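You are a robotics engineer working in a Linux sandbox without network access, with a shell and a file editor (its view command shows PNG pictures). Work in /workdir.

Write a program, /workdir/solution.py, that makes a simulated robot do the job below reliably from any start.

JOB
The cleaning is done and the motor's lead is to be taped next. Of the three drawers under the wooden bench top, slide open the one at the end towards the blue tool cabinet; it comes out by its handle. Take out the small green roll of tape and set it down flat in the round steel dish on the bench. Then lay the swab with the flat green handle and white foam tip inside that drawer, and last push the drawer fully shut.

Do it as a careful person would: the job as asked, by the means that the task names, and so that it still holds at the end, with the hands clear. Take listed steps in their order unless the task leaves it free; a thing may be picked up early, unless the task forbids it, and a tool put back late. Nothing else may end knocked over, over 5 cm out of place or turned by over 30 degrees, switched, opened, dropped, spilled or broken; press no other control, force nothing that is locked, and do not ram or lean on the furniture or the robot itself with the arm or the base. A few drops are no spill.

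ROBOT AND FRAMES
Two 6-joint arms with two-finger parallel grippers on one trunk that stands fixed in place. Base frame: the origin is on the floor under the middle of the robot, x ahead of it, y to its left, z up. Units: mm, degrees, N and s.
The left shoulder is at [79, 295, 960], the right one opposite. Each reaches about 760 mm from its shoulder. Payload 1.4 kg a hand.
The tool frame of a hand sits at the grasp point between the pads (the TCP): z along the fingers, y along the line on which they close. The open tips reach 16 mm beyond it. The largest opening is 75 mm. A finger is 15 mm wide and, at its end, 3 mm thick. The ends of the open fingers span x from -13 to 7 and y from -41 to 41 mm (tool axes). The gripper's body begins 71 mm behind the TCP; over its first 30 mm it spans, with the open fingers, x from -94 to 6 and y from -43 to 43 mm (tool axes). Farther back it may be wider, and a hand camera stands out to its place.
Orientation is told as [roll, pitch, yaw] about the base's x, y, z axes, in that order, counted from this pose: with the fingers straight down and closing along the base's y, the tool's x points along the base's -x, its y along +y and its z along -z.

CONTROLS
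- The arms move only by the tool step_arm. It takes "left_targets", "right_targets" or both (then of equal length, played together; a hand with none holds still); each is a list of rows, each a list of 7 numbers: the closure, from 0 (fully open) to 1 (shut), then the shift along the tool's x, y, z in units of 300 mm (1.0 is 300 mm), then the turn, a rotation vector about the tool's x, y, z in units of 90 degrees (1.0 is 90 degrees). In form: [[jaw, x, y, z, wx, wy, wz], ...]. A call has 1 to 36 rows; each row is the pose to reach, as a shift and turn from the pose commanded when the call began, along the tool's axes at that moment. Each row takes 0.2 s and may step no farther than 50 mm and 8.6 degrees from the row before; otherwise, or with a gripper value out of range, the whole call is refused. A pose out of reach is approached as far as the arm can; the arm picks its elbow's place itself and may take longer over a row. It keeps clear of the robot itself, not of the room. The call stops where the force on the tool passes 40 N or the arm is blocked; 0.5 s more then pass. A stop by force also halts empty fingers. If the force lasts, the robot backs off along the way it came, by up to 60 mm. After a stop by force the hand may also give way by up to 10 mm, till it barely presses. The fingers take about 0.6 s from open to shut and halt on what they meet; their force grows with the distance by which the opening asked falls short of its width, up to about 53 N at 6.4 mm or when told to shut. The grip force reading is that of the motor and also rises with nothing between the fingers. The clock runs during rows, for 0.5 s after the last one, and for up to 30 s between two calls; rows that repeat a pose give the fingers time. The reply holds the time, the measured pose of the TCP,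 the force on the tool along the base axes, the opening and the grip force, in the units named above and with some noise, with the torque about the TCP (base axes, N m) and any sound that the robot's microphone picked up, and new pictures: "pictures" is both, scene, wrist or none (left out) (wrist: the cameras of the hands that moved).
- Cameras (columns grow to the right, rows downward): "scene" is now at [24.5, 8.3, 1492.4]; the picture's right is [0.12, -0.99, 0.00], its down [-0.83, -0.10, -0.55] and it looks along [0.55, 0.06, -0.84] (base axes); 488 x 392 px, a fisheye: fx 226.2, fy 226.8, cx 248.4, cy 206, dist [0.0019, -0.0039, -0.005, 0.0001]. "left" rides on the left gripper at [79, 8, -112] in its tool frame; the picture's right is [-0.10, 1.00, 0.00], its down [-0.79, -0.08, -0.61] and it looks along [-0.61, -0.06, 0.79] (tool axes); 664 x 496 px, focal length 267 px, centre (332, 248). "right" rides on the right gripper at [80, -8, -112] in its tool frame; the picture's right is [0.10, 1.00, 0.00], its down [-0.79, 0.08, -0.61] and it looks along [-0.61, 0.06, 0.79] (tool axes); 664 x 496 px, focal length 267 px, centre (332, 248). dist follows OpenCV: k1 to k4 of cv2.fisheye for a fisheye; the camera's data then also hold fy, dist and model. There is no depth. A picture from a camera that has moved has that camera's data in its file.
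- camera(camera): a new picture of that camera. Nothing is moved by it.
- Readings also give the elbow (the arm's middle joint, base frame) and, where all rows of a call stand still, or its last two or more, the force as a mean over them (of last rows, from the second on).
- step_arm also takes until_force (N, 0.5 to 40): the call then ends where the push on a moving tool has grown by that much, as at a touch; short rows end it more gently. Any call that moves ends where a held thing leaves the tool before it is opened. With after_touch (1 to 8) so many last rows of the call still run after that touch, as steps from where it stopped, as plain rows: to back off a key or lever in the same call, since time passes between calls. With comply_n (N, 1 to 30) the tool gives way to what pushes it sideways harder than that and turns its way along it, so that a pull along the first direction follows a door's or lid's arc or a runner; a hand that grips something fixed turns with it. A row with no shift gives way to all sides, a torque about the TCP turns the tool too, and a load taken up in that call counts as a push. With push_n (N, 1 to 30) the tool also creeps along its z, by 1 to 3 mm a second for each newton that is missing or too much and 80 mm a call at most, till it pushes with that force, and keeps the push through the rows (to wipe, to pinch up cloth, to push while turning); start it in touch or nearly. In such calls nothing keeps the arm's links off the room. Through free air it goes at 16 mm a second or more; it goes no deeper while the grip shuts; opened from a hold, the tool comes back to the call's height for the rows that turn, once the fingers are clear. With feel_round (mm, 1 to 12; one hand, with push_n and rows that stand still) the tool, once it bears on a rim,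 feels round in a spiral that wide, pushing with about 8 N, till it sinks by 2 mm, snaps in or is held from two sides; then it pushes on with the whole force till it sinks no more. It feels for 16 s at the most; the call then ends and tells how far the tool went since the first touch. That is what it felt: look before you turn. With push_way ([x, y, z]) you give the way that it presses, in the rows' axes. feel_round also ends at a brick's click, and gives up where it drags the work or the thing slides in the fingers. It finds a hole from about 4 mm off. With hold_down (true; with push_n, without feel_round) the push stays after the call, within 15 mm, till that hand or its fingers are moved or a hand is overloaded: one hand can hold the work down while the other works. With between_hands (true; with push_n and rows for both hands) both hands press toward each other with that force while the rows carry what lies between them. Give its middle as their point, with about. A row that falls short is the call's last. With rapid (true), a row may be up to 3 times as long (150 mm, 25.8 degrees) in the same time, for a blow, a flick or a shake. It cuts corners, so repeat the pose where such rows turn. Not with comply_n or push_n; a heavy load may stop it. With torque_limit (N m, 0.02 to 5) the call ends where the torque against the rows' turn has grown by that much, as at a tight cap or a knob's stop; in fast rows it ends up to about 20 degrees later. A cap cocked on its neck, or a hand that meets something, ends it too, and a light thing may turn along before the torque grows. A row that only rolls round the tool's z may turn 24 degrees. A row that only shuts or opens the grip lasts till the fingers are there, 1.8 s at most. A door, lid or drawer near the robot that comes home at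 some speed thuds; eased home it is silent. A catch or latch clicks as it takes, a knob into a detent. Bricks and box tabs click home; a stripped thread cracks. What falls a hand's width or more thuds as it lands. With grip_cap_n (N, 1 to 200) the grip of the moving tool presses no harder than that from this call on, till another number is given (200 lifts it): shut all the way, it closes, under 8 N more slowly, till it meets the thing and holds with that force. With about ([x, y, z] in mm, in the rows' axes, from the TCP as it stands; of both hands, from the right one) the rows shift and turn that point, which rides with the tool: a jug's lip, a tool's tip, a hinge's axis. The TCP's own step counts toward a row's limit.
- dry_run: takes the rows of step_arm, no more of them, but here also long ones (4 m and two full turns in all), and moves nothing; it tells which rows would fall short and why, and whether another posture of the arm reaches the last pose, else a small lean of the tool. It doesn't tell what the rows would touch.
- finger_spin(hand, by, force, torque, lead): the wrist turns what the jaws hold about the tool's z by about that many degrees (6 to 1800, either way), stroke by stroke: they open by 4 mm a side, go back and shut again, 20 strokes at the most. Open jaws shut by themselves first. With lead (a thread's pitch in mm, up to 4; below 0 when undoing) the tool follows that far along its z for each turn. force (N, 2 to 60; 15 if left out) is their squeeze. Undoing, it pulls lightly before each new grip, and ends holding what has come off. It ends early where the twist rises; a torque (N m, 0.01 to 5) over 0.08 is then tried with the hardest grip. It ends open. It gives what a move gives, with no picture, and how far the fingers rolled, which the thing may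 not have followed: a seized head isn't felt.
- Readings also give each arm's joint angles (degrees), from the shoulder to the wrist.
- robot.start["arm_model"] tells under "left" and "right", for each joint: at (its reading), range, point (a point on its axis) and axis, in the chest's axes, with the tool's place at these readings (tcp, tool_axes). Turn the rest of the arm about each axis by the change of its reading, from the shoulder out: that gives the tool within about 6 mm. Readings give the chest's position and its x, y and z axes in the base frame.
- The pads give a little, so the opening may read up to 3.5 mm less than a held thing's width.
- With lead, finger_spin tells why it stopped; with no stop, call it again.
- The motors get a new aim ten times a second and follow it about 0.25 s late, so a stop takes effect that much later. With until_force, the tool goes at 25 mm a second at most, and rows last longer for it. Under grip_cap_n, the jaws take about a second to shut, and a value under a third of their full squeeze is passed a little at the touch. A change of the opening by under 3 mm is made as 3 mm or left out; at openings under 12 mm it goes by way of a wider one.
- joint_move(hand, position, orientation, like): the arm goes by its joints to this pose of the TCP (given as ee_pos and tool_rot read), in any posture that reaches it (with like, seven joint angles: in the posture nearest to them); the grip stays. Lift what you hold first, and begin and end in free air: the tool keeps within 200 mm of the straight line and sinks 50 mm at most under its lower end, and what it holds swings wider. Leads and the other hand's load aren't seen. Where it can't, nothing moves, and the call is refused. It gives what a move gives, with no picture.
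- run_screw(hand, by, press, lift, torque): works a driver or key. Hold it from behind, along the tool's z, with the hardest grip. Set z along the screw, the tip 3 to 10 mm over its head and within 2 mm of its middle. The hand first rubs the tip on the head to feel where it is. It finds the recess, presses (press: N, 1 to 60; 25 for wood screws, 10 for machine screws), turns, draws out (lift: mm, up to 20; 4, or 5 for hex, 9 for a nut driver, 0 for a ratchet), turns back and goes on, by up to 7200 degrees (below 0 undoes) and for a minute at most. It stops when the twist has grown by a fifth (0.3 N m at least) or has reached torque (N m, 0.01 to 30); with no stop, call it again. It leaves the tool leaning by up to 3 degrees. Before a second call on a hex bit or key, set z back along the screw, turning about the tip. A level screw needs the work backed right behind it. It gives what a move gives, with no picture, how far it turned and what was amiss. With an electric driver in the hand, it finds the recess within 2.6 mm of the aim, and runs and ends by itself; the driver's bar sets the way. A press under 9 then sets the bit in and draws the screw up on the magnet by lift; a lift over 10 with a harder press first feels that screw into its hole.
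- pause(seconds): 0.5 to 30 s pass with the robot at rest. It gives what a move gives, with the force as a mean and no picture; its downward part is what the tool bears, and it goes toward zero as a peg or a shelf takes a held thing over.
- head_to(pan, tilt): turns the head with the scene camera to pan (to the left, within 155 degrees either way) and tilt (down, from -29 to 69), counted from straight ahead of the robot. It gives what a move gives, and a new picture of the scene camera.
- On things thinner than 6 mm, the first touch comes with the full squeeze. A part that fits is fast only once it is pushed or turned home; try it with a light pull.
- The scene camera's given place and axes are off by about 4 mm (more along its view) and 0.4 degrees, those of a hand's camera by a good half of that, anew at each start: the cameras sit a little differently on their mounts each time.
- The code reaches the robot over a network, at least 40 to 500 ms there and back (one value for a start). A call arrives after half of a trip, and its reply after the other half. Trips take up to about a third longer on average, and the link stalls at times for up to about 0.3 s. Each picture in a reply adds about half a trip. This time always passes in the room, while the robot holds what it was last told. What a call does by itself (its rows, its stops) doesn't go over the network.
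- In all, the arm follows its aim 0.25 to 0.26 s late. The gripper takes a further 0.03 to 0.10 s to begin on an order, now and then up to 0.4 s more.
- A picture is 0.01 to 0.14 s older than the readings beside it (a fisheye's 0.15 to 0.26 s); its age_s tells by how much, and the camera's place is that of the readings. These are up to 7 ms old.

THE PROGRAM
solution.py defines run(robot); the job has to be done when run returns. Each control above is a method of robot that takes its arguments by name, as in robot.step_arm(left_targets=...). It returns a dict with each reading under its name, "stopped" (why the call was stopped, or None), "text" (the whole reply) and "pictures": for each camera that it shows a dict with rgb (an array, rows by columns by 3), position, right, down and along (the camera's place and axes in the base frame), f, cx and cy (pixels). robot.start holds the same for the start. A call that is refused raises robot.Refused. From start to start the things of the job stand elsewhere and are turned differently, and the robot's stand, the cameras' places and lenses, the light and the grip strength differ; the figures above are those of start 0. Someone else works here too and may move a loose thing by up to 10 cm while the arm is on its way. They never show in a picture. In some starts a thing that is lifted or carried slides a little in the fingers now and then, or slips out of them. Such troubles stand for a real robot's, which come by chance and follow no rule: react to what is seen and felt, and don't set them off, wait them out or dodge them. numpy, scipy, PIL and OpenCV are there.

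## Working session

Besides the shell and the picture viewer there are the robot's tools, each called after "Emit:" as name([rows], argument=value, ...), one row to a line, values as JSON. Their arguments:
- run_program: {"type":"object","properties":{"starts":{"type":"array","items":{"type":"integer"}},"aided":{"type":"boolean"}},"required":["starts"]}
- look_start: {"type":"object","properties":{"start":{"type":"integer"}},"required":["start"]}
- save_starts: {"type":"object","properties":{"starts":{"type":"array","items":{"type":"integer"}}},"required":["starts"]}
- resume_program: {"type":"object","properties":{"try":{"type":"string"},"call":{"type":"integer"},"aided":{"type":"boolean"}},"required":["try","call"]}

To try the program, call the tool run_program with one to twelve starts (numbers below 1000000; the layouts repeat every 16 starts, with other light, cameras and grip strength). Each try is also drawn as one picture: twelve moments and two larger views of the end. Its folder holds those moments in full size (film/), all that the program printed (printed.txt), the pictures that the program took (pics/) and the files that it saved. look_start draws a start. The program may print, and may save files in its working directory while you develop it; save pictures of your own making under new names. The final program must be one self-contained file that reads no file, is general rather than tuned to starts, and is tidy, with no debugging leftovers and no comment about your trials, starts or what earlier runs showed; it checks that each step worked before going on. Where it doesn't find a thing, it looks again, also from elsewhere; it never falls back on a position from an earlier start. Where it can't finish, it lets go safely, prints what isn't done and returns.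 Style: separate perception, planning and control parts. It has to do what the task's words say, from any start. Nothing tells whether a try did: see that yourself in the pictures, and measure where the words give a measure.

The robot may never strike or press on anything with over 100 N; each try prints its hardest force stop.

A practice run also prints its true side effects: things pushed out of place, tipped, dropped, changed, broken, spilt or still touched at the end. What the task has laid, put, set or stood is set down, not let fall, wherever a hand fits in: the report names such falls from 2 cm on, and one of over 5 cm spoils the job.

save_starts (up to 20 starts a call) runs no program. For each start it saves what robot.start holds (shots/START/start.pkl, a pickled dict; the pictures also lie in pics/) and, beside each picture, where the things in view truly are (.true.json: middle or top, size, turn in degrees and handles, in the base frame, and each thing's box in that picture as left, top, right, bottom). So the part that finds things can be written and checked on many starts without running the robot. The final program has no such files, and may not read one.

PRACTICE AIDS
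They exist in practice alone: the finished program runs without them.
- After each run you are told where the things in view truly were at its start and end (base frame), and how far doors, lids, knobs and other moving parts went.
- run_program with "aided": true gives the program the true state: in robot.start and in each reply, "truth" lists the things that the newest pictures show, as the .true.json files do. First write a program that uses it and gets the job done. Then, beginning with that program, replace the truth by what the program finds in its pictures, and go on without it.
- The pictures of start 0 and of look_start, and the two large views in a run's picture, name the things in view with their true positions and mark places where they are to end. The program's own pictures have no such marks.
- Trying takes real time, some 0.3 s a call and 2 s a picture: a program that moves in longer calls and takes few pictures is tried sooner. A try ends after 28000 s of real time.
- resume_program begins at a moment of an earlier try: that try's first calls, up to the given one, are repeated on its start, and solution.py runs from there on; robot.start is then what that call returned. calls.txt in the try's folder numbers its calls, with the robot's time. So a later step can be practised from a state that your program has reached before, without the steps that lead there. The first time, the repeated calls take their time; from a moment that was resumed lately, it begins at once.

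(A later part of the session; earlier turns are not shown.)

```bash
cd /workdir; ls; ls src dev; wc -l src/*; cat src/10_base.py
```

```text
dev
m0.png
m1.png
pics
runs
shots
solution.py
src
start0
v.png
v2.png
dev:
bf.pkl
build.sh
cam.py
data.py
ik.py
kin.py
layouts.py
logs.py
mont.py
p1.py
p2.py
sim.py
sol.py
spy.py
survey.py
t1.py
t2.py
t3.py
t4.py
t5.py
t6.py
uv.pkl
x0.py
x1.py
x2.py

src:
10_base.py
20_perception.py
30_plan.py
50_control.py
  275 src/10_base.py
  558 src/20_perception.py
  424 src/30_plan.py
  101 src/50_control.py
 1358 total
"""Open the bench drawer nearest the blue cabinet, put its green tape in the steel dish,
lay the green swab in the drawer and shut it.

Parts: geometry, robot model, perception, planning, control and the job itself.
Lengths are in mm and angles in degrees, in the robot's base frame unless noted.
"""
from copy import copy
from dataclasses import dataclass, replace
from functools import cached_property
from itertools import product
from typing import Callable

import cv2
import numpy as np
from scipy import ndimage, optimize
from scipy.spatial.transform import Rotation

# ======================================================================================
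# The furniture and the things of the job
# ======================================================================================
# Bench frame: the origin lies under the middle of the shut drawer's handle, u runs along
# the bench's front to the right of someone facing it, and v runs into the bench.

BENCH_TOP, BENCH_UNDERSIDE = 800.0, 760.0
BENCH_LENGTH, BENCH_DEPTH = 1400.0, 700.0
BENCH_EDGE = 20.0            # v of the top's front edge
BENCH_CLEAR_DEPTH = 440.0    # v beyond which tall equipment stands
DRAWER_PITCH = 421.0         # from one drawer's middle to the next
DRAWER_FRONT, DRAWER_PANEL = 38.0, 16.0
DRAWER_HALF, DRAWER_INNER_HALF = 208.0, 196.0
DRAWER_BOTTOM, DRAWER_FLOOR, DRAWER_RIM = 625.0, 667.5, 756.0
BENCH_CLUTTER_HEIGHT, DRAWER_CLUTTER_HEIGHT = 32.0, 55.0
HANDLE_Z, HANDLE_HALF, HANDLE_RADIUS = 705.0, 66.0, 5.0

TAPE_RADIUS, TAPE_CORE, TAPE_HEIGHT = 31.0, 20.0, 19.0
DISH_RADIUS, DISH_FLOOR_RADIUS, DISH_HEIGHT, DISH_FLOOR = 55.0, 49.0, 27.0, 2.0
SWAB_HALF, SWAB_NECK = 62.5, 34.5      # from its middle to its ends and to its foam tip
SWAB_WIDTH, SWAB_HEIGHT = 12.0, 8.0    # of its handle

SIDES = ("left", "right")
UP = np.array([0.0, 0.0, 1.0])


class Setback(Exception):
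    """A step did not work out."""


# ======================================================================================
# Geometry
# ======================================================================================

def unit(vector):
    vector = np.asarray(vector, float)
    return vector / np.linalg.norm(vector, axis=-1, keepdims=True)


def turn(axis, angle):
    """Rotation matrices about the x, y or z axis; angle may be an array."""
    angle = np.radians(np.asarray(angle, float))
    i = "xyz".index(axis)
    j, k = (i + 1) % 3, (i + 2) % 3
    matrix = np.zeros(angle.shape + (3, 3))
    matrix[..., i, i] = 1
    matrix[..., j, j] = matrix[..., k, k] = np.cos(angle)
    matrix[..., k, j] = np.sin(angle)
    matrix[..., j, k] = -np.sin(angle)
    return matrix


def direction(heading):
    """The level unit vector with this heading."""
    return turn("z", heading)[..., 0]


def heading_of(vector):
    return np.degrees(np.arctan2(vector[..., 1], vector[..., 0]))


def wrap(angle, period=360.0):
    return (angle + period / 2) % period - period / 2


def rotation_vector(matrix):
    return Rotation.from_matrix(matrix).as_rotvec(degrees=True)


def rotation_matrix(vector):
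    return Rotation.from_rotvec(vector, degrees=True).as_matrix()


FINGERS_DOWN = np.diag([-1.0, 1.0, -1.0])


def tool_axes(heading, tilt):
    """Fingers that close on a level line and lean from straight down towards the heading."""
    return turn("z", heading) @ turn("y", -np.asarray(tilt, float)) @ FINGERS_DOWN


@dataclass(frozen=True)
class Pose:
    position: np.ndarray
    axes: np.ndarray

    def shifted(self, shift):
        return Pose(self.position + shift, self.axes)

    def place(self, points):
        """Points of this frame in the base frame."""
        return self.position + np.asarray(points, float) @ self.axes.T

    def backed(self, distance):
        return self.shifted(-distance * self.axes[:, 2])

    def towards(self, other, fractions):
        """Positions and axes on the straight way to another pose."""
        fractions = np.asarray(fractions, float)[:, None]
        spin = rotation_vector(self.axes.T @ other.axes)
        return (self.position + fractions * (other.position - self.position),
                self.axes @ rotation_matrix(fractions * spin))

    def gap(self, other):
        """Distance and angle to another pose."""
        return (np.linalg.norm(other.position - self.position),
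                np.linalg.norm(rotation_vector(self.axes.T @ other.axes)))


@dataclass(frozen=True)
class Bench:
    """Where the bench stands, told by the drawer of the job."""
    origin: np.ndarray
    heading: float      # of v
    end: int = 1        # the drawer is at the right (1) or the left (-1) end

    @property
    def axes(self):
        return turn("z", self.heading - 90.0)

    @property
    def inward(self):
        return direction(self.heading)

    @property
    def span(self):
        """u of the top's left and right ends."""
        middle = -self.end * DRAWER_PITCH
        return middle - BENCH_LENGTH / 2, middle + BENCH_LENGTH / 2

    def to_base(self, points):
        return np.asarray(points, float) @ self.axes.T + self.origin

    def to_bench(self, points):
        return (np.asarray(points, float) - self.origin) @ self.axes

    def handle(self, opened):
        return self.to_base([0.0, -opened, HANDLE_Z])


# ======================================================================================
# Robot model
# ======================================================================================
# A posture is [azimuth, shoulder, elbow, wrist pitch, wrist yaw, roll], with the same
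# senses for both arms.

SHOULDER = {"left": np.array([60.0, 300.0, 960.0]), "right": np.array([60.0, -300.0, 960.0])}
SHOULDER_OFFSET, UPPER_ARM, ELBOW_OFFSET, FOREARM, WRIST_LINK = 20.0, 264.0, 60.0, 245.0, 74.0
WRIST_TO_TCP = np.array([44.0, 0.0, 166.3])
POSTURE_MIN = np.array([-146.0, -86.0, 2.0, -86.0, -86.0, -116.0])
POSTURE_MAX = np.array([146.0, 116.0, 173.0, 86.0, 86.0, 116.0])
FULL_OPENING, FINGERTIP = 75.0, 16.0
CAMERA_AT, CAMERA_AXIS = np.array([79.0, 0.0, -112.0]), np.array([-0.61, 0.0, 0.79])
PLATE = (np.array([-90.0, -445.0, 782.0]), np.array([176.0, 445.0, 872.0]))
MAST_AT, MAST_RADIUS, STAND_RADIUS = np.array([-30.0, 0.0]), 45.0, 70.0


def arm_frames(side, postures):
    """Joint centres, TCP and tool axes for postures (N, 6)."""
    azimuth, shoulder, elbow, pitch, yaw, roll = np.atleast_2d(postures).T
    radial = direction(azimuth)

    def along(angle):
        angle = np.radians(angle)[:, None]
        return np.sin(angle) * radial + np.cos(angle) * UP

    lean = shoulder + elbow + pitch
    joints = {"shoulder": SHOULDER[side] + SHOULDER_OFFSET * radial}
    joints["elbow"] = joints["shoulder"] + UPPER_ARM * along(shoulder)
    joints["crook"] = joints["elbow"] + ELBOW_OFFSET * along(shoulder + elbow - 90)
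    joints["pitch"] = joints["crook"] + FOREARM * along(shoulder + elbow)
    joints["wrist"] = joints["pitch"] + WRIST_LINK * along(lean)
    joints["motor"] = joints["wrist"] + 55.0 * along(lean - 90)
    axes = turn("z", azimuth) @ turn("y", lean) @ turn("x", -yaw) @ turn("z", roll)
    return joints, joints["wrist"] + axes @ WRIST_TO_TCP, axes


def pose_at(side, posture):
    _, positions, axes = arm_frames(side, posture)
    return Pose(positions[0], axes[0])


def solve_postures(side, positions, axes):
    """Postures for TCP poses, and the room left to the limits (below 0: out of reach)."""
    positions = np.atleast_2d(positions)
    axes = np.broadcast_to(axes, (len(positions), 3, 3))
    wrist = positions - axes @ WRIST_TO_TCP - SHOULDER[side]
    azimuth = heading_of(wrist)
    local = turn("z", -azimuth) @ axes
    yaw = np.degrees(np.arcsin(np.clip(local[:, 1, 2], -1, 1)))
    lean = np.degrees(np.arctan2(local[:, 0, 2], local[:, 2, 2]))
    rest = turn("x", yaw) @ turn("y", -lean) @ local
    roll = heading_of(rest[:, :, 0])
    out = (np.hypot(wrist[:, 0], wrist[:, 1]) - SHOULDER_OFFSET
           - WRIST_LINK * np.sin(np.radians(lean)))
    up = wrist[:, 2] - WRIST_LINK * np.cos(np.radians(lean))
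    span, lower = np.hypot(out, up), np.hypot(FOREARM, ELBOW_OFFSET)
    bend = np.arccos(np.clip((span**2 - UPPER_ARM**2 - lower**2) / (2 * UPPER_ARM * lower), -1, 1))
    shoulder = np.degrees(np.arctan2(out, up)
                          - np.arctan2(lower * np.sin(bend), UPPER_ARM + lower * np.cos(bend)))
    elbow = np.degrees(bend + np.arctan2(ELBOW_OFFSET, FOREARM))
    postures = np.stack([azimuth, shoulder, elbow, wrap(lean - shoulder - elbow), yaw, roll], 1)
    to_limits = np.minimum(postures - POSTURE_MIN, POSTURE_MAX - postures).min(1)
    return postures, np.minimum(2.0 * to_limits, UPPER_ARM + lower - span)


def posture_for(side, pose):
    return solve_postures(side, pose.position, pose.axes)[0][0]


def finger_balls(opening):
    """Balls (x, y, z, radius) in the tool frame along the edges of both fingers."""
    balls = []
    for rise in (2, 7, 13, 19, 26, 34, 44, 58, 74):
        thickness = 3.0 + 0.28 * rise
        radius = 1.5 + 0.04 * rise
        front, back = 6.0 - radius, -5.0 - 0.9 * rise + radius
        outline = ((front, radius), (front, thickness - radius), (back, radius),
                   ((front + back) / 2, 0.7 * thickness - radius))
        balls += [(x, sign * (opening / 2 + y), FINGERTIP - rise, radius)
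                  for x, y in outline for sign in (-1, 1)]
    return np.array(balls)


def hand_balls(side):
    """Balls in the tool frame for the gripper's body and its camera."""
    camera_y = 8.0 if side == "left" else -8.0
    balls = [(x, y, -86.0, 18.0) for x in (-78, -44, -10) for y in (-32, 0, 32)]
    balls += [(-44.0, 0.0, z, 34.0) for z in (-112, -138)]
    balls += [(x, camera_y, -122.0, 11.0) for x in (5, 25, 45, 62)]
    balls += [(80.0, camera_y, -114.0, 17.0)]
    return np.array(balls)


def arm_balls(joints):
    """Centres (N, M, 3) and radii of balls along the links; the upper arm comes first."""
    links = (("shoulder", "elbow", 6, 38.0), ("crook", "pitch", 7, 34.0),
             ("pitch", "motor", 2, 40.0), ("wrist", "motor", 2, 34.0))
    centres, radii = [], []
    for start, end, count, radius in links:
        share = np.linspace(0, 1, count)[:, None]
        centres.append(joints[start][:, None] * (1 - share) + joints[end][:, None] * share)
        radii += [radius] * count
    return np.concatenate(centres, 1), np.array(radii)


def place_balls(balls, positions, axes):
    return positions[:, None] + balls[:, :3] @ np.swapaxes(axes, 1, 2), balls[:, 3]


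def body_balls(side, posture, opening=FULL_OPENING):
    """All balls of one arm in one posture."""
    joints, position, axes = arm_frames(side, posture)
    links, link_radii = arm_balls(joints)
    tool = np.vstack([hand_balls(side), finger_balls(opening)])
    hand, hand_radii = place_balls(tool, position, axes)
    return np.vstack([links[0], hand[0]]), np.concatenate([link_radii, hand_radii])
```

```bash
cd /workdir; cat src/20_perception.py
```

```text
# ======================================================================================
# Perception: pictures
# ======================================================================================
# Colours are kept as logarithms, so that shade and exposure change only the first of them.

LIGHT, WARMTH, GREEN = range(3)


def ramp(values, low, high):
    return np.clip((values - low) / (high - low), 0, 1)


def soft(values, scale):
    return values / (np.abs(values) + scale)


def log_colours(rgb):
    red, green, blue = np.moveaxis(np.log(cv2.GaussianBlur(np.float32(rgb), (0, 0), 0.7) + 8), -1, 0)
    return np.dstack([(red + green + blue) / 3, red - blue, green - (red + blue) / 2])


def colour_cast(pictures):
    """The tint of the grey walls and floor, which fill most of the pictures."""
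    lit = [log_colours(picture["rgb"])[(picture["rgb"].min(-1) > 40) & (picture["rgb"].max(-1) < 235)]
           for picture in pictures]
    return np.median(np.concatenate(lit), 0) * [0, 1, 1]


class View:
    """A picture with its camera. Colours are NaN where the room is not seen."""

    def __init__(self, picture, cast=0.0):
        self.position = np.array(picture["position"], float)
        axes = np.array([picture["right"], picture["down"], picture["along"]], float).T
        self.axes = Rotation.from_matrix(axes).as_matrix()
        self.focal = np.array([picture["f"], picture.get("fy", picture["f"])])
        self.centre = np.array([picture["cx"], picture["cy"]])
        self.distortion = picture["dist"] if picture.get("model") == "fisheye" else None
        self.colours = np.float32(log_colours(picture["rgb"]) - cast)
        if self.distortion is not None:
            rows, columns = np.indices(self.colours.shape[:2])
            self.colours[np.hypot(columns - self.centre[0], rows - self.centre[1])
                         > 0.48 * self.colours.shape[1]] = np.nan

    def stretch(self, angle):
        return 1 + sum(k * angle**(2 * i + 2) for i, k in enumerate(self.distortion))

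    def project(self, points):
        local = (points - self.position) @ self.axes
        if self.distortion is None:
            return local[..., :2] / np.maximum(local[..., 2:], 1.0) * self.focal + self.centre
        aside = np.maximum(np.linalg.norm(local[..., :2], axis=-1, keepdims=True), 1e-9)
        angle = np.arctan2(aside, local[..., 2:])
        return local[..., :2] / aside * angle * self.stretch(angle) * self.focal + self.centre

    def ray(self, pixel):
        offset = (np.asarray(pixel, float) - self.centre) / self.focal
        if self.distortion is None:
            return self.axes @ unit([*offset, 1.0])
        bent = max(np.linalg.norm(offset), 1e-9)
        angle = bent / self.stretch(bent)
        return self.axes @ [*(offset / bent * np.sin(angle)), np.cos(angle)]

    def sample(self, pixels):
        flat = np.float32(pixels).reshape(-1, 2)
        padded = np.vstack([flat, np.zeros((-len(flat) % 1024, 2), np.float32)]).reshape(-1, 1024, 2)
        colours = cv2.remap(self.colours, padded, None, cv2.INTER_LINEAR, borderValue=(np.nan,) * 3)
        return colours.reshape(-1, 3)[:len(flat)].reshape(pixels.shape[:-1] + (3,))

    def hide(self, bodies, margin=3):
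        """Blanks what lies behind convex bodies, each given by points in space."""
        mask = np.zeros(self.colours.shape[:2], np.uint8)
        for points in bodies:
            pixels = np.clip(self.project(points), -5000, 5000)
            cv2.fillConvexPoly(mask, cv2.convexHull(np.int32(np.round(pixels))), 1)
        self.colours[ndimage.binary_dilation(mask, iterations=margin)] = np.nan
        return self


def box_corners(low, high):
    return np.array(list(product(*zip(low, high))), float)


def circle(radius, height=0.0, count=48):
    return radius * direction(np.arange(count) * 360.0 / count) + height * UP


TAPE_SOLID = np.vstack([circle(TAPE_RADIUS, sign * TAPE_HEIGHT / 2) for sign in (-1, 1)])
SWAB_HANDLE_SOLID = np.vstack([
    box_corners(np.array([-SWAB_HALF, -SWAB_WIDTH / 2, -SWAB_HEIGHT / 2]) + bevel,
                np.array([SWAB_NECK, SWAB_WIDTH / 2, SWAB_HEIGHT / 2]) - bevel)
    for bevel in 1.8 * (1 - np.eye(3))])
HANDLE_SOLID = np.vstack([circle(HANDLE_RADIUS, count=16) @ turn("x", angle) + [sign * HANDLE_HALF, 0, 0]
                          for angle in range(0, 180, 20) for sign in (-1, 1)])


def scene_view(picture, cast, postures):
    """A view of the head's camera, without the robot's own parts."""
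    view = View(picture, cast)
    bodies = [box_corners((x, y, 850.0), (x + 80.0, y + 85.0, PLATE[1][2]))
              for x in (-80.0, 0.0, 80.0) for y in np.arange(-425.0, 425.0, 85.0)]
    for side in SIDES:
        for centre, radius in zip(*body_balls(side, postures[side])):
            bodies.append(centre + circle(1.2 * radius + 6.0, count=10) @ view.axes.T)
    return view.hide(bodies, margin=2)


def hand_view(picture, pose, opening, load=None):
    """A view of a hand's camera, without the gripper and what it holds."""
    fingers = finger_balls(opening)
    parts = [fingers[sign * fingers[:, 1] > 0, :3] for sign in (-1, 1)]
    parts += [box_corners((-94, -75, -150), (6, 75, -58))] + ([] if load is None else [load])
    return View(picture).hide([pose.place(part) for part in parts], margin=7)


class TopView:
    """A level rectangle of the bench frame as seen from above, pieced together from views."""

    def __init__(self, views, bench, us, vs, height, step=3.0):
        self.bench, self.step = bench, step
        self.u, self.v = np.meshgrid(np.arange(*us, step), np.arange(*vs, step))
        self.points = bench.to_base(np.dstack([self.u, self.v, np.full(self.u.shape, height)]))
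        self.colours = np.full(self.points.shape, np.nan, np.float32)
        best = np.full(self.u.shape, -np.inf)
        for view in views:
            colours = view.sample(view.project(self.points))
            facing = unit(self.points - view.position) @ view.axes[:, 2]
            better = np.isfinite(colours[..., 0]) & (facing > best)
            self.colours[better], best[better] = colours[better], facing[better]
        self.light, self.warmth, self.green = np.moveaxis(self.colours, -1, 0)
        self.seen = np.isfinite(self.light)

    def cropped(self, box):
        part = copy(self)
        for name in ("u", "v", "points", "colours", "light", "warmth", "green", "seen"):
            setattr(part, name, getattr(self, name)[box])
        return part

    def mean_under(self, evidence, shape, extent, least_seen=0.55):
        """Mean of the evidence under a shape laid at each place; NaN where it is mostly unseen."""
        offsets = np.arange(-int(extent / self.step), int(extent / self.step) + 1) * self.step
        kernel = np.float32(shape(*np.meshgrid(offsets, offsets)))
        total, share = (cv2.filter2D(np.float32(image), -1, kernel / kernel.sum(),
                                     borderType=cv2.BORDER_CONSTANT)
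                        for image in (np.nan_to_num(evidence), self.seen))
        return np.where(share > least_seen, total / np.maximum(share, 0.01), np.nan)

    def peak(self, score):
        """The best score and its place, as the middle of the plateau around it."""
        score = np.nan_to_num(score, nan=-1.0)
        index = np.unravel_index(score.argmax(), score.shape)
        near = radial_distance(self.points, self.points[index]) < 20.0
        weights = np.maximum(score - score[index] + 0.06, 0) * near
        return score[index], np.average(self.points.reshape(-1, 3), 0, weights.ravel())


def annulus(inner, outer):
    return lambda u, v: (np.hypot(u, v) >= inner) & (np.hypot(u, v) <= outer)


def sector(inner, outer, angle):
    return lambda u, v: annulus(inner, outer)(u, v) & (np.abs(wrap(np.degrees(np.arctan2(v, u)) - angle)) < 45)


def strip(start, end, inner, outer, angle):
    """Both sides of a line through the origin, between distances along it and from it."""
    def shape(u, v):
        along, aside, _ = np.moveaxis(np.dstack([u, v, u]) @ turn("z", angle), -1, 0)
        return (along >= start) & (along <= end) & (np.abs(aside) >= inner) & (np.abs(aside) <= outer)
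    return shape


# ======================================================================================
# Perception: the bench and the cabinet, from the head's camera
# ======================================================================================

def woodenness(top):
    return (ramp(top.warmth, 0.08, 0.2) * ramp(top.warmth, 0.8, 0.6)
            * ramp(top.light, *(np.nanmedian(top.light) - [0.9, 0.5])))


def lit_wood(top):
    return np.exp(top.light) * ramp(top.warmth, 0.0, 0.35)


def find_bench(views):
    """The bench as if the job's drawer were the right one, or None."""
    step, rim = 12.0, 60.0
    top = TopView(views, Bench(np.zeros(3), 90.0), (-1800, 1812), (-1800, 1812), BENCH_TOP, step)
    evidence = np.float32(np.nan_to_num(woodenness(top) - 0.4))
    middle = (len(evidence) // 2,) * 2
    best = (-np.inf, None)
    for heading in range(0, 360, 2):
        upright = cv2.warpAffine(evidence, cv2.getRotationMatrix2D(middle, heading - 90, 1.0),
                                 evidence.shape)
        inner, outer = (cv2.boxFilter(upright, -1, (int((BENCH_LENGTH + grow) / step) | 1,
                                                    int((BENCH_DEPTH + grow) / step) | 1),
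                                      normalize=False) for grow in (0, 2 * rim))
        score = np.where(top.v > BENCH_DEPTH / 2, inner - 1.5 * (outer - inner), -np.inf)
        index = np.unravel_index(score.argmax(), score.shape)
        if score[index] > best[0]:
            origin = [top.u[index] + DRAWER_PITCH, top.v[index] - BENCH_DEPTH / 2 - BENCH_EDGE, 0.0]
            best = score[index], Bench(turn("z", heading - 90) @ origin, float(heading))
    if best[0] * step**2 < 0.2 * BENCH_LENGTH * BENCH_DEPTH:
        return None
    return best[1]


def find_cabinet(views, bench):
    """Roughly where the largest blue piece of furniture stands, or None."""
    left, right = bench.span
    best = (1500, None)
    for view in views:
        warmth, green = view.colours[..., WARMTH], view.colours[..., GREEN]
        blue = ndimage.binary_opening((warmth < -0.55) & (green > -0.03))
        solid = ndimage.binary_opening(ndimage.binary_closing(blue, iterations=4), iterations=7)
        labels, count = ndimage.label(solid)
        for label in range(1, count + 1):
            pixels = np.argwhere(labels == label)[:, ::-1]
            ray = view.ray(pixels.mean(0))
            place = view.position + ray * (view.position[2] - 500.0) / max(-ray[2], 0.25)
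            u, v, _ = bench.to_bench(place)
            if len(pixels) > best[0] and not (left < u < right and -100 < v < BENCH_DEPTH):
                best = len(pixels), place
    return best[1]


def bench_towards(bench, place):
    """The bench told by the drawer at the end towards a place."""
    if bench.to_bench(place)[0] > np.mean(bench.span):
        return bench
    return Bench(bench.to_base([-2 * DRAWER_PITCH, 0, 0]), bench.heading, -1)


def sharpen_bench(views, bench):
    """Sets the bench frame by the top's front edge and by its end next to the drawer."""
    left, right = bench.span
    top = TopView(views, bench, (left + 60, right - 30), (BENCH_EDGE - 60, BENCH_EDGE + 60),
                  BENCH_TOP, 2.0)
    rise = np.nan_to_num(ndimage.gaussian_filter(lit_wood(top), (1.5, 5), order=(1, 0)))
    rise = np.maximum(rise, 0) / (rise.max(0) + 0.2)
    slopes, offsets = np.meshgrid(np.arange(-0.07, 0.07, 0.002), np.arange(-40.0, 40.0, 1.0))
    us = top.u[0, ::5]
    rows = (60.0 + offsets[..., None] + slopes[..., None] * us) / top.step
    columns = np.broadcast_to(np.arange(len(us)) * 5.0, rows.shape)
    best = ndimage.map_coordinates(rise, [rows, columns], order=1).sum(-1).argmax()
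    bench = replace(bench, origin=bench.to_base([0, offsets.flat[best], 0]),
                    heading=bench.heading + np.degrees(np.arctan(slopes.flat[best])))
    end = bench.span[bench.end > 0]
    top = TopView(views, bench, (end - 70, end + 70), (BENCH_EDGE + 20, 380), BENCH_TOP, 2.0)
    profile = np.ma.median(np.ma.masked_invalid(lit_wood(top)), 0).filled(np.nan)
    fall = np.nan_to_num(-bench.end * ndimage.gaussian_filter1d(profile, 2.0, order=1))
    shift = top.u[0, fall.argmax()] - end if fall.max() > 1.0 else 0.0
    return replace(bench, origin=bench.to_base([shift, 0, 0]))


# ======================================================================================
# Perception: the things and the clutter, from the head's camera
# ======================================================================================
# A thing's pose has its origin in the middle of where it is gripped. The swab's x points
# to its foam tip. The dish's origin is under its middle.

def bench_top_view(views, bench, height):
    return TopView(views, bench, bench.span, (BENCH_EDGE, BENCH_CLEAR_DEPTH + 120), BENCH_TOP + height)


def drawer_top_view(views, bench, opened, height):
    """The drawer's floor, as far as it is pulled out from under the bench top."""
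    front = DRAWER_FRONT + DRAWER_PANEL - opened
    return TopView(views, bench, (-DRAWER_INNER_HALF, DRAWER_INNER_HALF),
                   (front, max(BENCH_EDGE + 40, front + 30)), DRAWER_FLOOR + height)


def find_dish(views, bench):
    top = bench_top_view(views, bench, DISH_HEIGHT)
    grey = ramp(top.warmth, 0.27, 0.1) * ramp(top.warmth, -0.6, -0.35)
    dull = ramp(top.green, 0.25, 0.12)
    score = (top.mean_under(grey * dull, annulus(33, DISH_RADIUS - 3), 80)
             - top.mean_under(1 - ramp(top.warmth, 0.1, 0.27), annulus(62, 78), 80, 0.35))
    merit, place = top.peak(score)
    return Pose(place - DISH_HEIGHT * UP, np.eye(3)) if merit > 0.45 else None


def green_patches(top):
    """Small top views around each green patch."""
    labels, _ = ndimage.label(ndimage.binary_opening(top.green > 0.15))
    margin = int(60 / top.step)
    return [top.cropped(tuple(slice(max(side.start - margin, 0), side.stop + margin) for side in box))
            for box in ndimage.find_objects(labels)]


def tape_match(top):
    green = ramp(top.green, 0.08, 0.25)
    sides = [top.mean_under(green, sector(17, TAPE_RADIUS, angle), 50, 0.3) for angle in range(0, 360, 60)]
    score = (0.5 * np.min(sides, 0) + 0.5 * np.mean(sides, 0)
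             - 0.8 * top.mean_under(green, annulus(42, 50), 50, 0.2)
             - 0.2 * top.mean_under(green, annulus(0, 9), 50))
    merit, place = top.peak(score)
    return merit, Pose(place, np.eye(3))


def swab_match(top):
    green = ramp(top.green, 0.08, 0.35)
    around = np.nan_to_num(top.mean_under(top.light, annulus(22, 36), 36, 0.2), nan=9.0)
    white = ramp(top.light - around, 0.0, 0.3) * ramp(top.warmth, 0.3, 0.15) * (1 - green)
    marks = np.linspace(-SWAB_HALF, SWAB_NECK, 4)
    best = (-np.inf, None)
    for angle in range(0, 360, 5):
        def under(evidence, *sizes):
            return top.mean_under(evidence, strip(*sizes, angle), 80, 0.3)
        thirds = [under(green, start, end, 0, 4.5) for start, end in zip(marks, marks[1:])]
        score = (0.5 * np.min(thirds, 0) + 0.5 * np.mean(thirds, 0)
                 - 1.5 * under(green, -SWAB_HALF, SWAB_NECK, 16, 24)
                 + 0.4 * np.nan_to_num(under(white, SWAB_NECK + 3, SWAB_HALF - 3, 0, 7)))
        if np.nan_to_num(score, nan=-1.0).max() > best[0]:
            merit, place = top.peak(score)
            best = merit, Pose(place, top.bench.axes @ turn("z", angle))
    return best


def find_thing(thing, views, bench, opened):
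    """The pose of the tape or the swab on the bench top or in the drawer, or None."""
    tops = [bench_top_view(views, bench, thing.seen_at)]
    tops += [drawer_top_view(views, bench, opened, thing.seen_at)] if opened else []
    matches = [thing.match(patch) for top in tops for patch in green_patches(top)]
    merit, pose = max(matches, key=lambda match: match[0], default=(0.0, None))
    return pose.shifted((thing.rest - thing.seen_at) * UP) if merit > thing.least_match else None


@dataclass(frozen=True)
class Clutter:
    """Things on a level surface: the distance to them at each place, and their height."""
    top_view: TopView
    covered: np.ndarray
    height: float

    @cached_property
    def distances(self):
        if not self.covered.any():
            return np.full(self.covered.shape, 1000.0)
        return self.top_view.step * (ndimage.distance_transform_edt(~self.covered)
                                     - ndimage.distance_transform_edt(self.covered))

    def sideways(self, points):
        top = self.top_view
        cells = (top.bench.to_bench(points)[..., 1::-1] - [top.v[0, 0], top.u[0, 0]]) / top.step
        within = np.clip(np.round(cells), 0, np.array(self.covered.shape) - 1).astype(int)
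        beyond = top.step * np.linalg.norm(cells - within, axis=-1)
        distance = self.distances[within[..., 0], within[..., 1]]
        return np.where(beyond > top.step, np.hypot(np.maximum(distance, 0), beyond), distance)

    def distance(self, points):
        return column_distance(self.sideways(points), points[..., 2] - self.height)

    def without(self, points, reach):
        """Leaves out the patch around these points of a thing."""
        cleared = np.min([radial_distance(self.top_view.points, point) for point in points], 0) < reach
        return replace(self, covered=ndimage.binary_opening(self.covered & ~cleared))


def tidy(mask):
    return ndimage.binary_fill_holes(ndimage.binary_closing(
        np.pad(ndimage.binary_opening(mask), 3), iterations=2))[3:-3, 3:-3]


def bench_clutter(views, bench):
    """Whatever on the bench top does not look like the wood around it."""
    top = bench_top_view(views, bench, 5.0)
    wood = np.nan_to_num(woodenness(top)) > 0.5
    weight = ndimage.gaussian_filter(np.float32(wood), 15.0)[..., None] + 1e-6
    usual = ndimage.gaussian_filter(np.where(wood[..., None], top.colours, 0), (15.0, 15.0, 0)) / weight
    odd = (np.abs(top.colours - usual) / [0.5, 0.2, 0.13]).max(-1) > 1
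    left, right = bench.span
    inside = (top.v > BENCH_EDGE + 14) & (top.u > left + 14) & (top.u < right - 14)
    return Clutter(top, tidy(odd & inside), BENCH_TOP + BENCH_CLUTTER_HEIGHT)


def drawer_clutter(views, bench, opened):
    """Whatever in the drawer is much darker than its floor or of another colour."""
    top = drawer_top_view(views, bench, opened, 8.0)
    front = top.v[0, 0]
    inside = (np.abs(top.u) < DRAWER_INNER_HALF - 35) & (top.v > front + 25)
    middle = inside & top.seen & (top.v < front + 170)
    if not middle.any():
        return Clutter(top, middle, DRAWER_FLOOR)
    change = cv2.blur(top.colours, (3, 3)) - np.median(top.colours[middle], 0)
    odd = ((change[..., LIGHT] < -0.55) | (np.abs(change[..., WARMTH]) > 0.24)
           | (np.abs(change[..., GREEN]) > 0.075))
    return Clutter(top, tidy(odd & inside), DRAWER_FLOOR + DRAWER_CLUTTER_HEIGHT)


# ======================================================================================
# Perception: close looks, from a hand's camera
# ======================================================================================
# An outline is a set of points of a thing, their outward directions in the picture, and
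# a rule that tells how much a pixel looks like that part of the thing. The poses found
# are where the hand has to be read to meet the thing, whatever the arm's own errors.

def outward(pixels):
    """Unit normals of a closed line of pixels."""
    normals = unit((np.roll(pixels, -1, 0) - np.roll(pixels, 1, 0))[:, ::-1] * [1, -1] + 1e-9)
    return normals * np.sign(np.sum(normals * (pixels - pixels.mean(0))))


def silhouette(view, pose, solid, count):
    """Points on the outline of a convex body, closer together where it bends."""
    pixels = view.project(pose.place(solid))
    corners = cv2.convexHull(np.float32(pixels), returnPoints=False)[:, 0]
    corners = np.append(corners, corners[0])
    edges = np.diff(pixels[corners], axis=0)
    lengths = np.linalg.norm(edges, axis=1)
    weights = np.append(0, np.cumsum(lengths * np.where(lengths < 0.1 * lengths.sum(), 3.0, 1.0)))
    marks = np.linspace(0, weights[-1], count, endpoint=False)
    points = np.stack([np.interp(marks, weights, axis) for axis in solid[corners].T], 1)
    normals = unit(edges[np.searchsorted(weights, marks, "right") - 1, ::-1] * [1, -1] + 1e-9)
    return points, normals * np.sign(np.sum(normals * view.project(pose.place(points))
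                                            - normals * pixels.mean(0)))


def colour_step(view, pixels, normals, half_width=1.5):
    """Inner colour less outer colour."""
    return view.sample(pixels - half_width * normals) - view.sample(pixels + half_width * normals)


def tape_outline(view, pose):
    """Both edges of the green top face; the wall is often too dark to be told."""
    rings = [circle(TAPE_RADIUS, TAPE_HEIGHT / 2), circle(TAPE_CORE, TAPE_HEIGHT / 2, 24)]
    normals = np.vstack([sign * outward(view.project(pose.place(ring)))
                         for ring, sign in zip(rings, (1, -1))])

    def likeness(pixels):
        inner, outer = (view.sample(pixels + side * normals) for side in (-1.5, 1.5))
        darker_wall = (inner - outer)[..., LIGHT] * ramp(outer[..., GREEN], 0.05, 0.2)
        step = np.maximum((inner - outer)[..., GREEN], 0.5 * darker_wall)
        return soft(step, 0.12) * ramp(inner[..., GREEN], 0.05, 0.15)
    return np.vstack(rings), normals, likeness


def swab_outline(view, pose):
    points, normals = silhouette(view, pose, SWAB_HANDLE_SOLID, 90)
    return points, normals, lambda pixels: soft(colour_step(view, pixels, normals)[..., GREEN], 0.08)


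def dish_outline(view, pose):
    rim = circle(DISH_RADIUS, DISH_HEIGHT, 72)
    normals = outward(view.project(pose.place(rim)))

    def likeness(pixels):
        step = colour_step(view, pixels, normals)
        return 0.75 * soft(-step[..., WARMTH], 0.1) + 0.35 * soft(np.abs(step[..., LIGHT]), 0.2)
    return rim, normals, likeness


def handle_outline(view, pose):
    """The steel bar, which is lighter and less blue than the drawer on both sides of it."""
    points, normals = silhouette(view, pose, HANDLE_SOLID, 80)
    depth = (pose.place(points) - view.position) @ view.axes[:, 2]
    width = (2 * HANDLE_RADIUS * view.focal[0] / depth)[:, None]
    flank = np.abs(points[:, 0]) < HANDLE_HALF

    def likeness(pixels):
        def strength(step):
            return 0.7 * soft(step[..., LIGHT], 0.3) + 0.4 * soft(step[..., WARMTH], 0.15)
        far_side = strength(view.sample(pixels - 0.5 * width * normals)
                            - view.sample(pixels - (1.2 * width + 2) * normals))
        doubt = np.where(flank, ramp(np.nan_to_num(far_side, nan=0.3), 0.3, 0.0), 0)
        return strength(colour_step(view, pixels, normals, 2.0)) * (1 - 0.7 * doubt)
    return points, normals, likeness


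def match_roughly(view, outline, guess, reach, spins):
    """Tries the outline at shifts across and along the line of sight, and at turns about it."""
    sight = guess.position - view.position
    depth = sight @ view.axes[:, 2]
    pixel = depth / view.focal[0]
    steps = np.arange(-reach, reach + 0.1, 3.0 * pixel) / pixel
    shifts = np.stack(np.meshgrid(steps, steps), -1).reshape(-1, 2)
    shifts = shifts[np.linalg.norm(shifts, axis=1) * pixel <= reach]
    best = (-np.inf, guess)
    for farther, spin in product((-0.12, -0.06, 0.0, 0.06, 0.12), spins):
        pose = Pose(guess.position + farther * sight, rotation_matrix(spin * unit(sight)) @ guess.axes)
        points, _, likeness = outline(view, pose)
        score = np.nan_to_num(likeness(view.project(pose.place(points)) + shifts[:, None])).mean(1)
        score -= 0.04 * (shifts**2).sum(1) * (pixel / reach)**2 + 0.2 * abs(farther)
        if score.max() > best[0]:
            shift = view.axes[:, :2] @ shifts[score.argmax()] * pixel * (1 + farther)
            best = score.max(), pose.shifted(shift)
    return best[1]


def fit_outline(view, outline, guess, reach=36.0, spins=(0.0,)):
    """The pose near a guess that fits the picture, and the share of the outline that agrees."""
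    pose = match_roughly(view, outline, guess, reach, spins)
    spread = np.array([14.0, 14.0, 9.0, 4.0, 4.0, 4.0 + max(spins)])
    change = np.concatenate([pose.position - guess.position, rotation_vector(pose.axes @ guess.axes.T)])
    agreeing = 0.0

    def changed(values):
        return Pose(guess.position + values[:3], rotation_matrix(values[3:]) @ guess.axes)

    for span in (10.0, 6.0, 4.0, 2.5):
        points, normals, likeness = outline(view, changed(change))
        pixels = view.project(changed(change).place(points))
        offsets = np.arange(-span, span + 0.1, 0.25)
        scores = likeness(pixels + offsets[:, None, None] * normals)
        seen = np.isfinite(scores).all(0)
        scores = np.nan_to_num(scores) - 0.03 * (offsets[:, None] / span)**2
        found = pixels + offsets[scores.argmax(0), None] * normals
        good = seen & (scores.max(0) > 0.3)
        if good.sum() < 10:
            return guess, 0.0

        def misses(values):
            return ((view.project(changed(values).place(points)) - found) * normals).sum(1)

        def residuals(values):
            return np.concatenate([0.8 * np.arctan(misses(values)[good] / (0.5 * span)) * 0.5 * span,
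                                   values / spread])

        change = optimize.least_squares(residuals, change, max_nfev=25).x
        agreeing = (good & (np.abs(misses(change)) < 2.0)).sum() / max(seen.sum(), 0.25 * len(seen))
    return changed(change), agreeing


# ======================================================================================
# Perception: the two loose things
# ======================================================================================

@dataclass(frozen=True, eq=False)
class Thing:
    name: str
    match: Callable          # finds it in a top view
    least_match: float
    seen_at: float           # height at which it shows in a top view
    outline: Callable        # finds it close up
    spins: tuple
    marks: np.ndarray        # points of it that a hand's camera should see
    balls: np.ndarray        # what it fills
    rest: float              # height of its origin as it lies
    width: float             # between the pads
    opening: float           # of the fingers that come for it
    gripped_at: np.ndarray   # its origin in the tool frame
    least_tilt: float        # of the tool that holds it
    most_slant: float        # of itself when it is set down
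    is_round: bool


TAPE = Thing(
    "tape", tape_match, 0.4, 15.0, tape_outline, (0.0,), circle(TAPE_RADIUS, TAPE_HEIGHT / 2, 10),
    np.vstack([np.c_[circle(TAPE_RADIUS - 5, z, 12), np.full(12, 5.0)] for z in (-4.5, 4.5)]),
    TAPE_HEIGHT / 2, 2 * TAPE_RADIUS, FULL_OPENING, np.array([-2.0, 0.0, 9.0]), -40.0, 20.0, True)
SWAB = Thing(
    "swab", swab_match, 0.65, 7.0, swab_outline, (-9.0, -4.5, 0.0, 4.5, 9.0),
    np.outer(np.linspace(-50, 50, 5), [1, 0, 0]) + 4 * UP,
    np.array([(x, y, 0.0, 6.0) for x in np.linspace(6 - SWAB_HALF, SWAB_HALF - 6, 9) for y in (-4, 4)]),
    6.0, SWAB_WIDTH, 36.0, np.array([0.0, 0.0, 11.0]), -20.0, 10.0, False)
```

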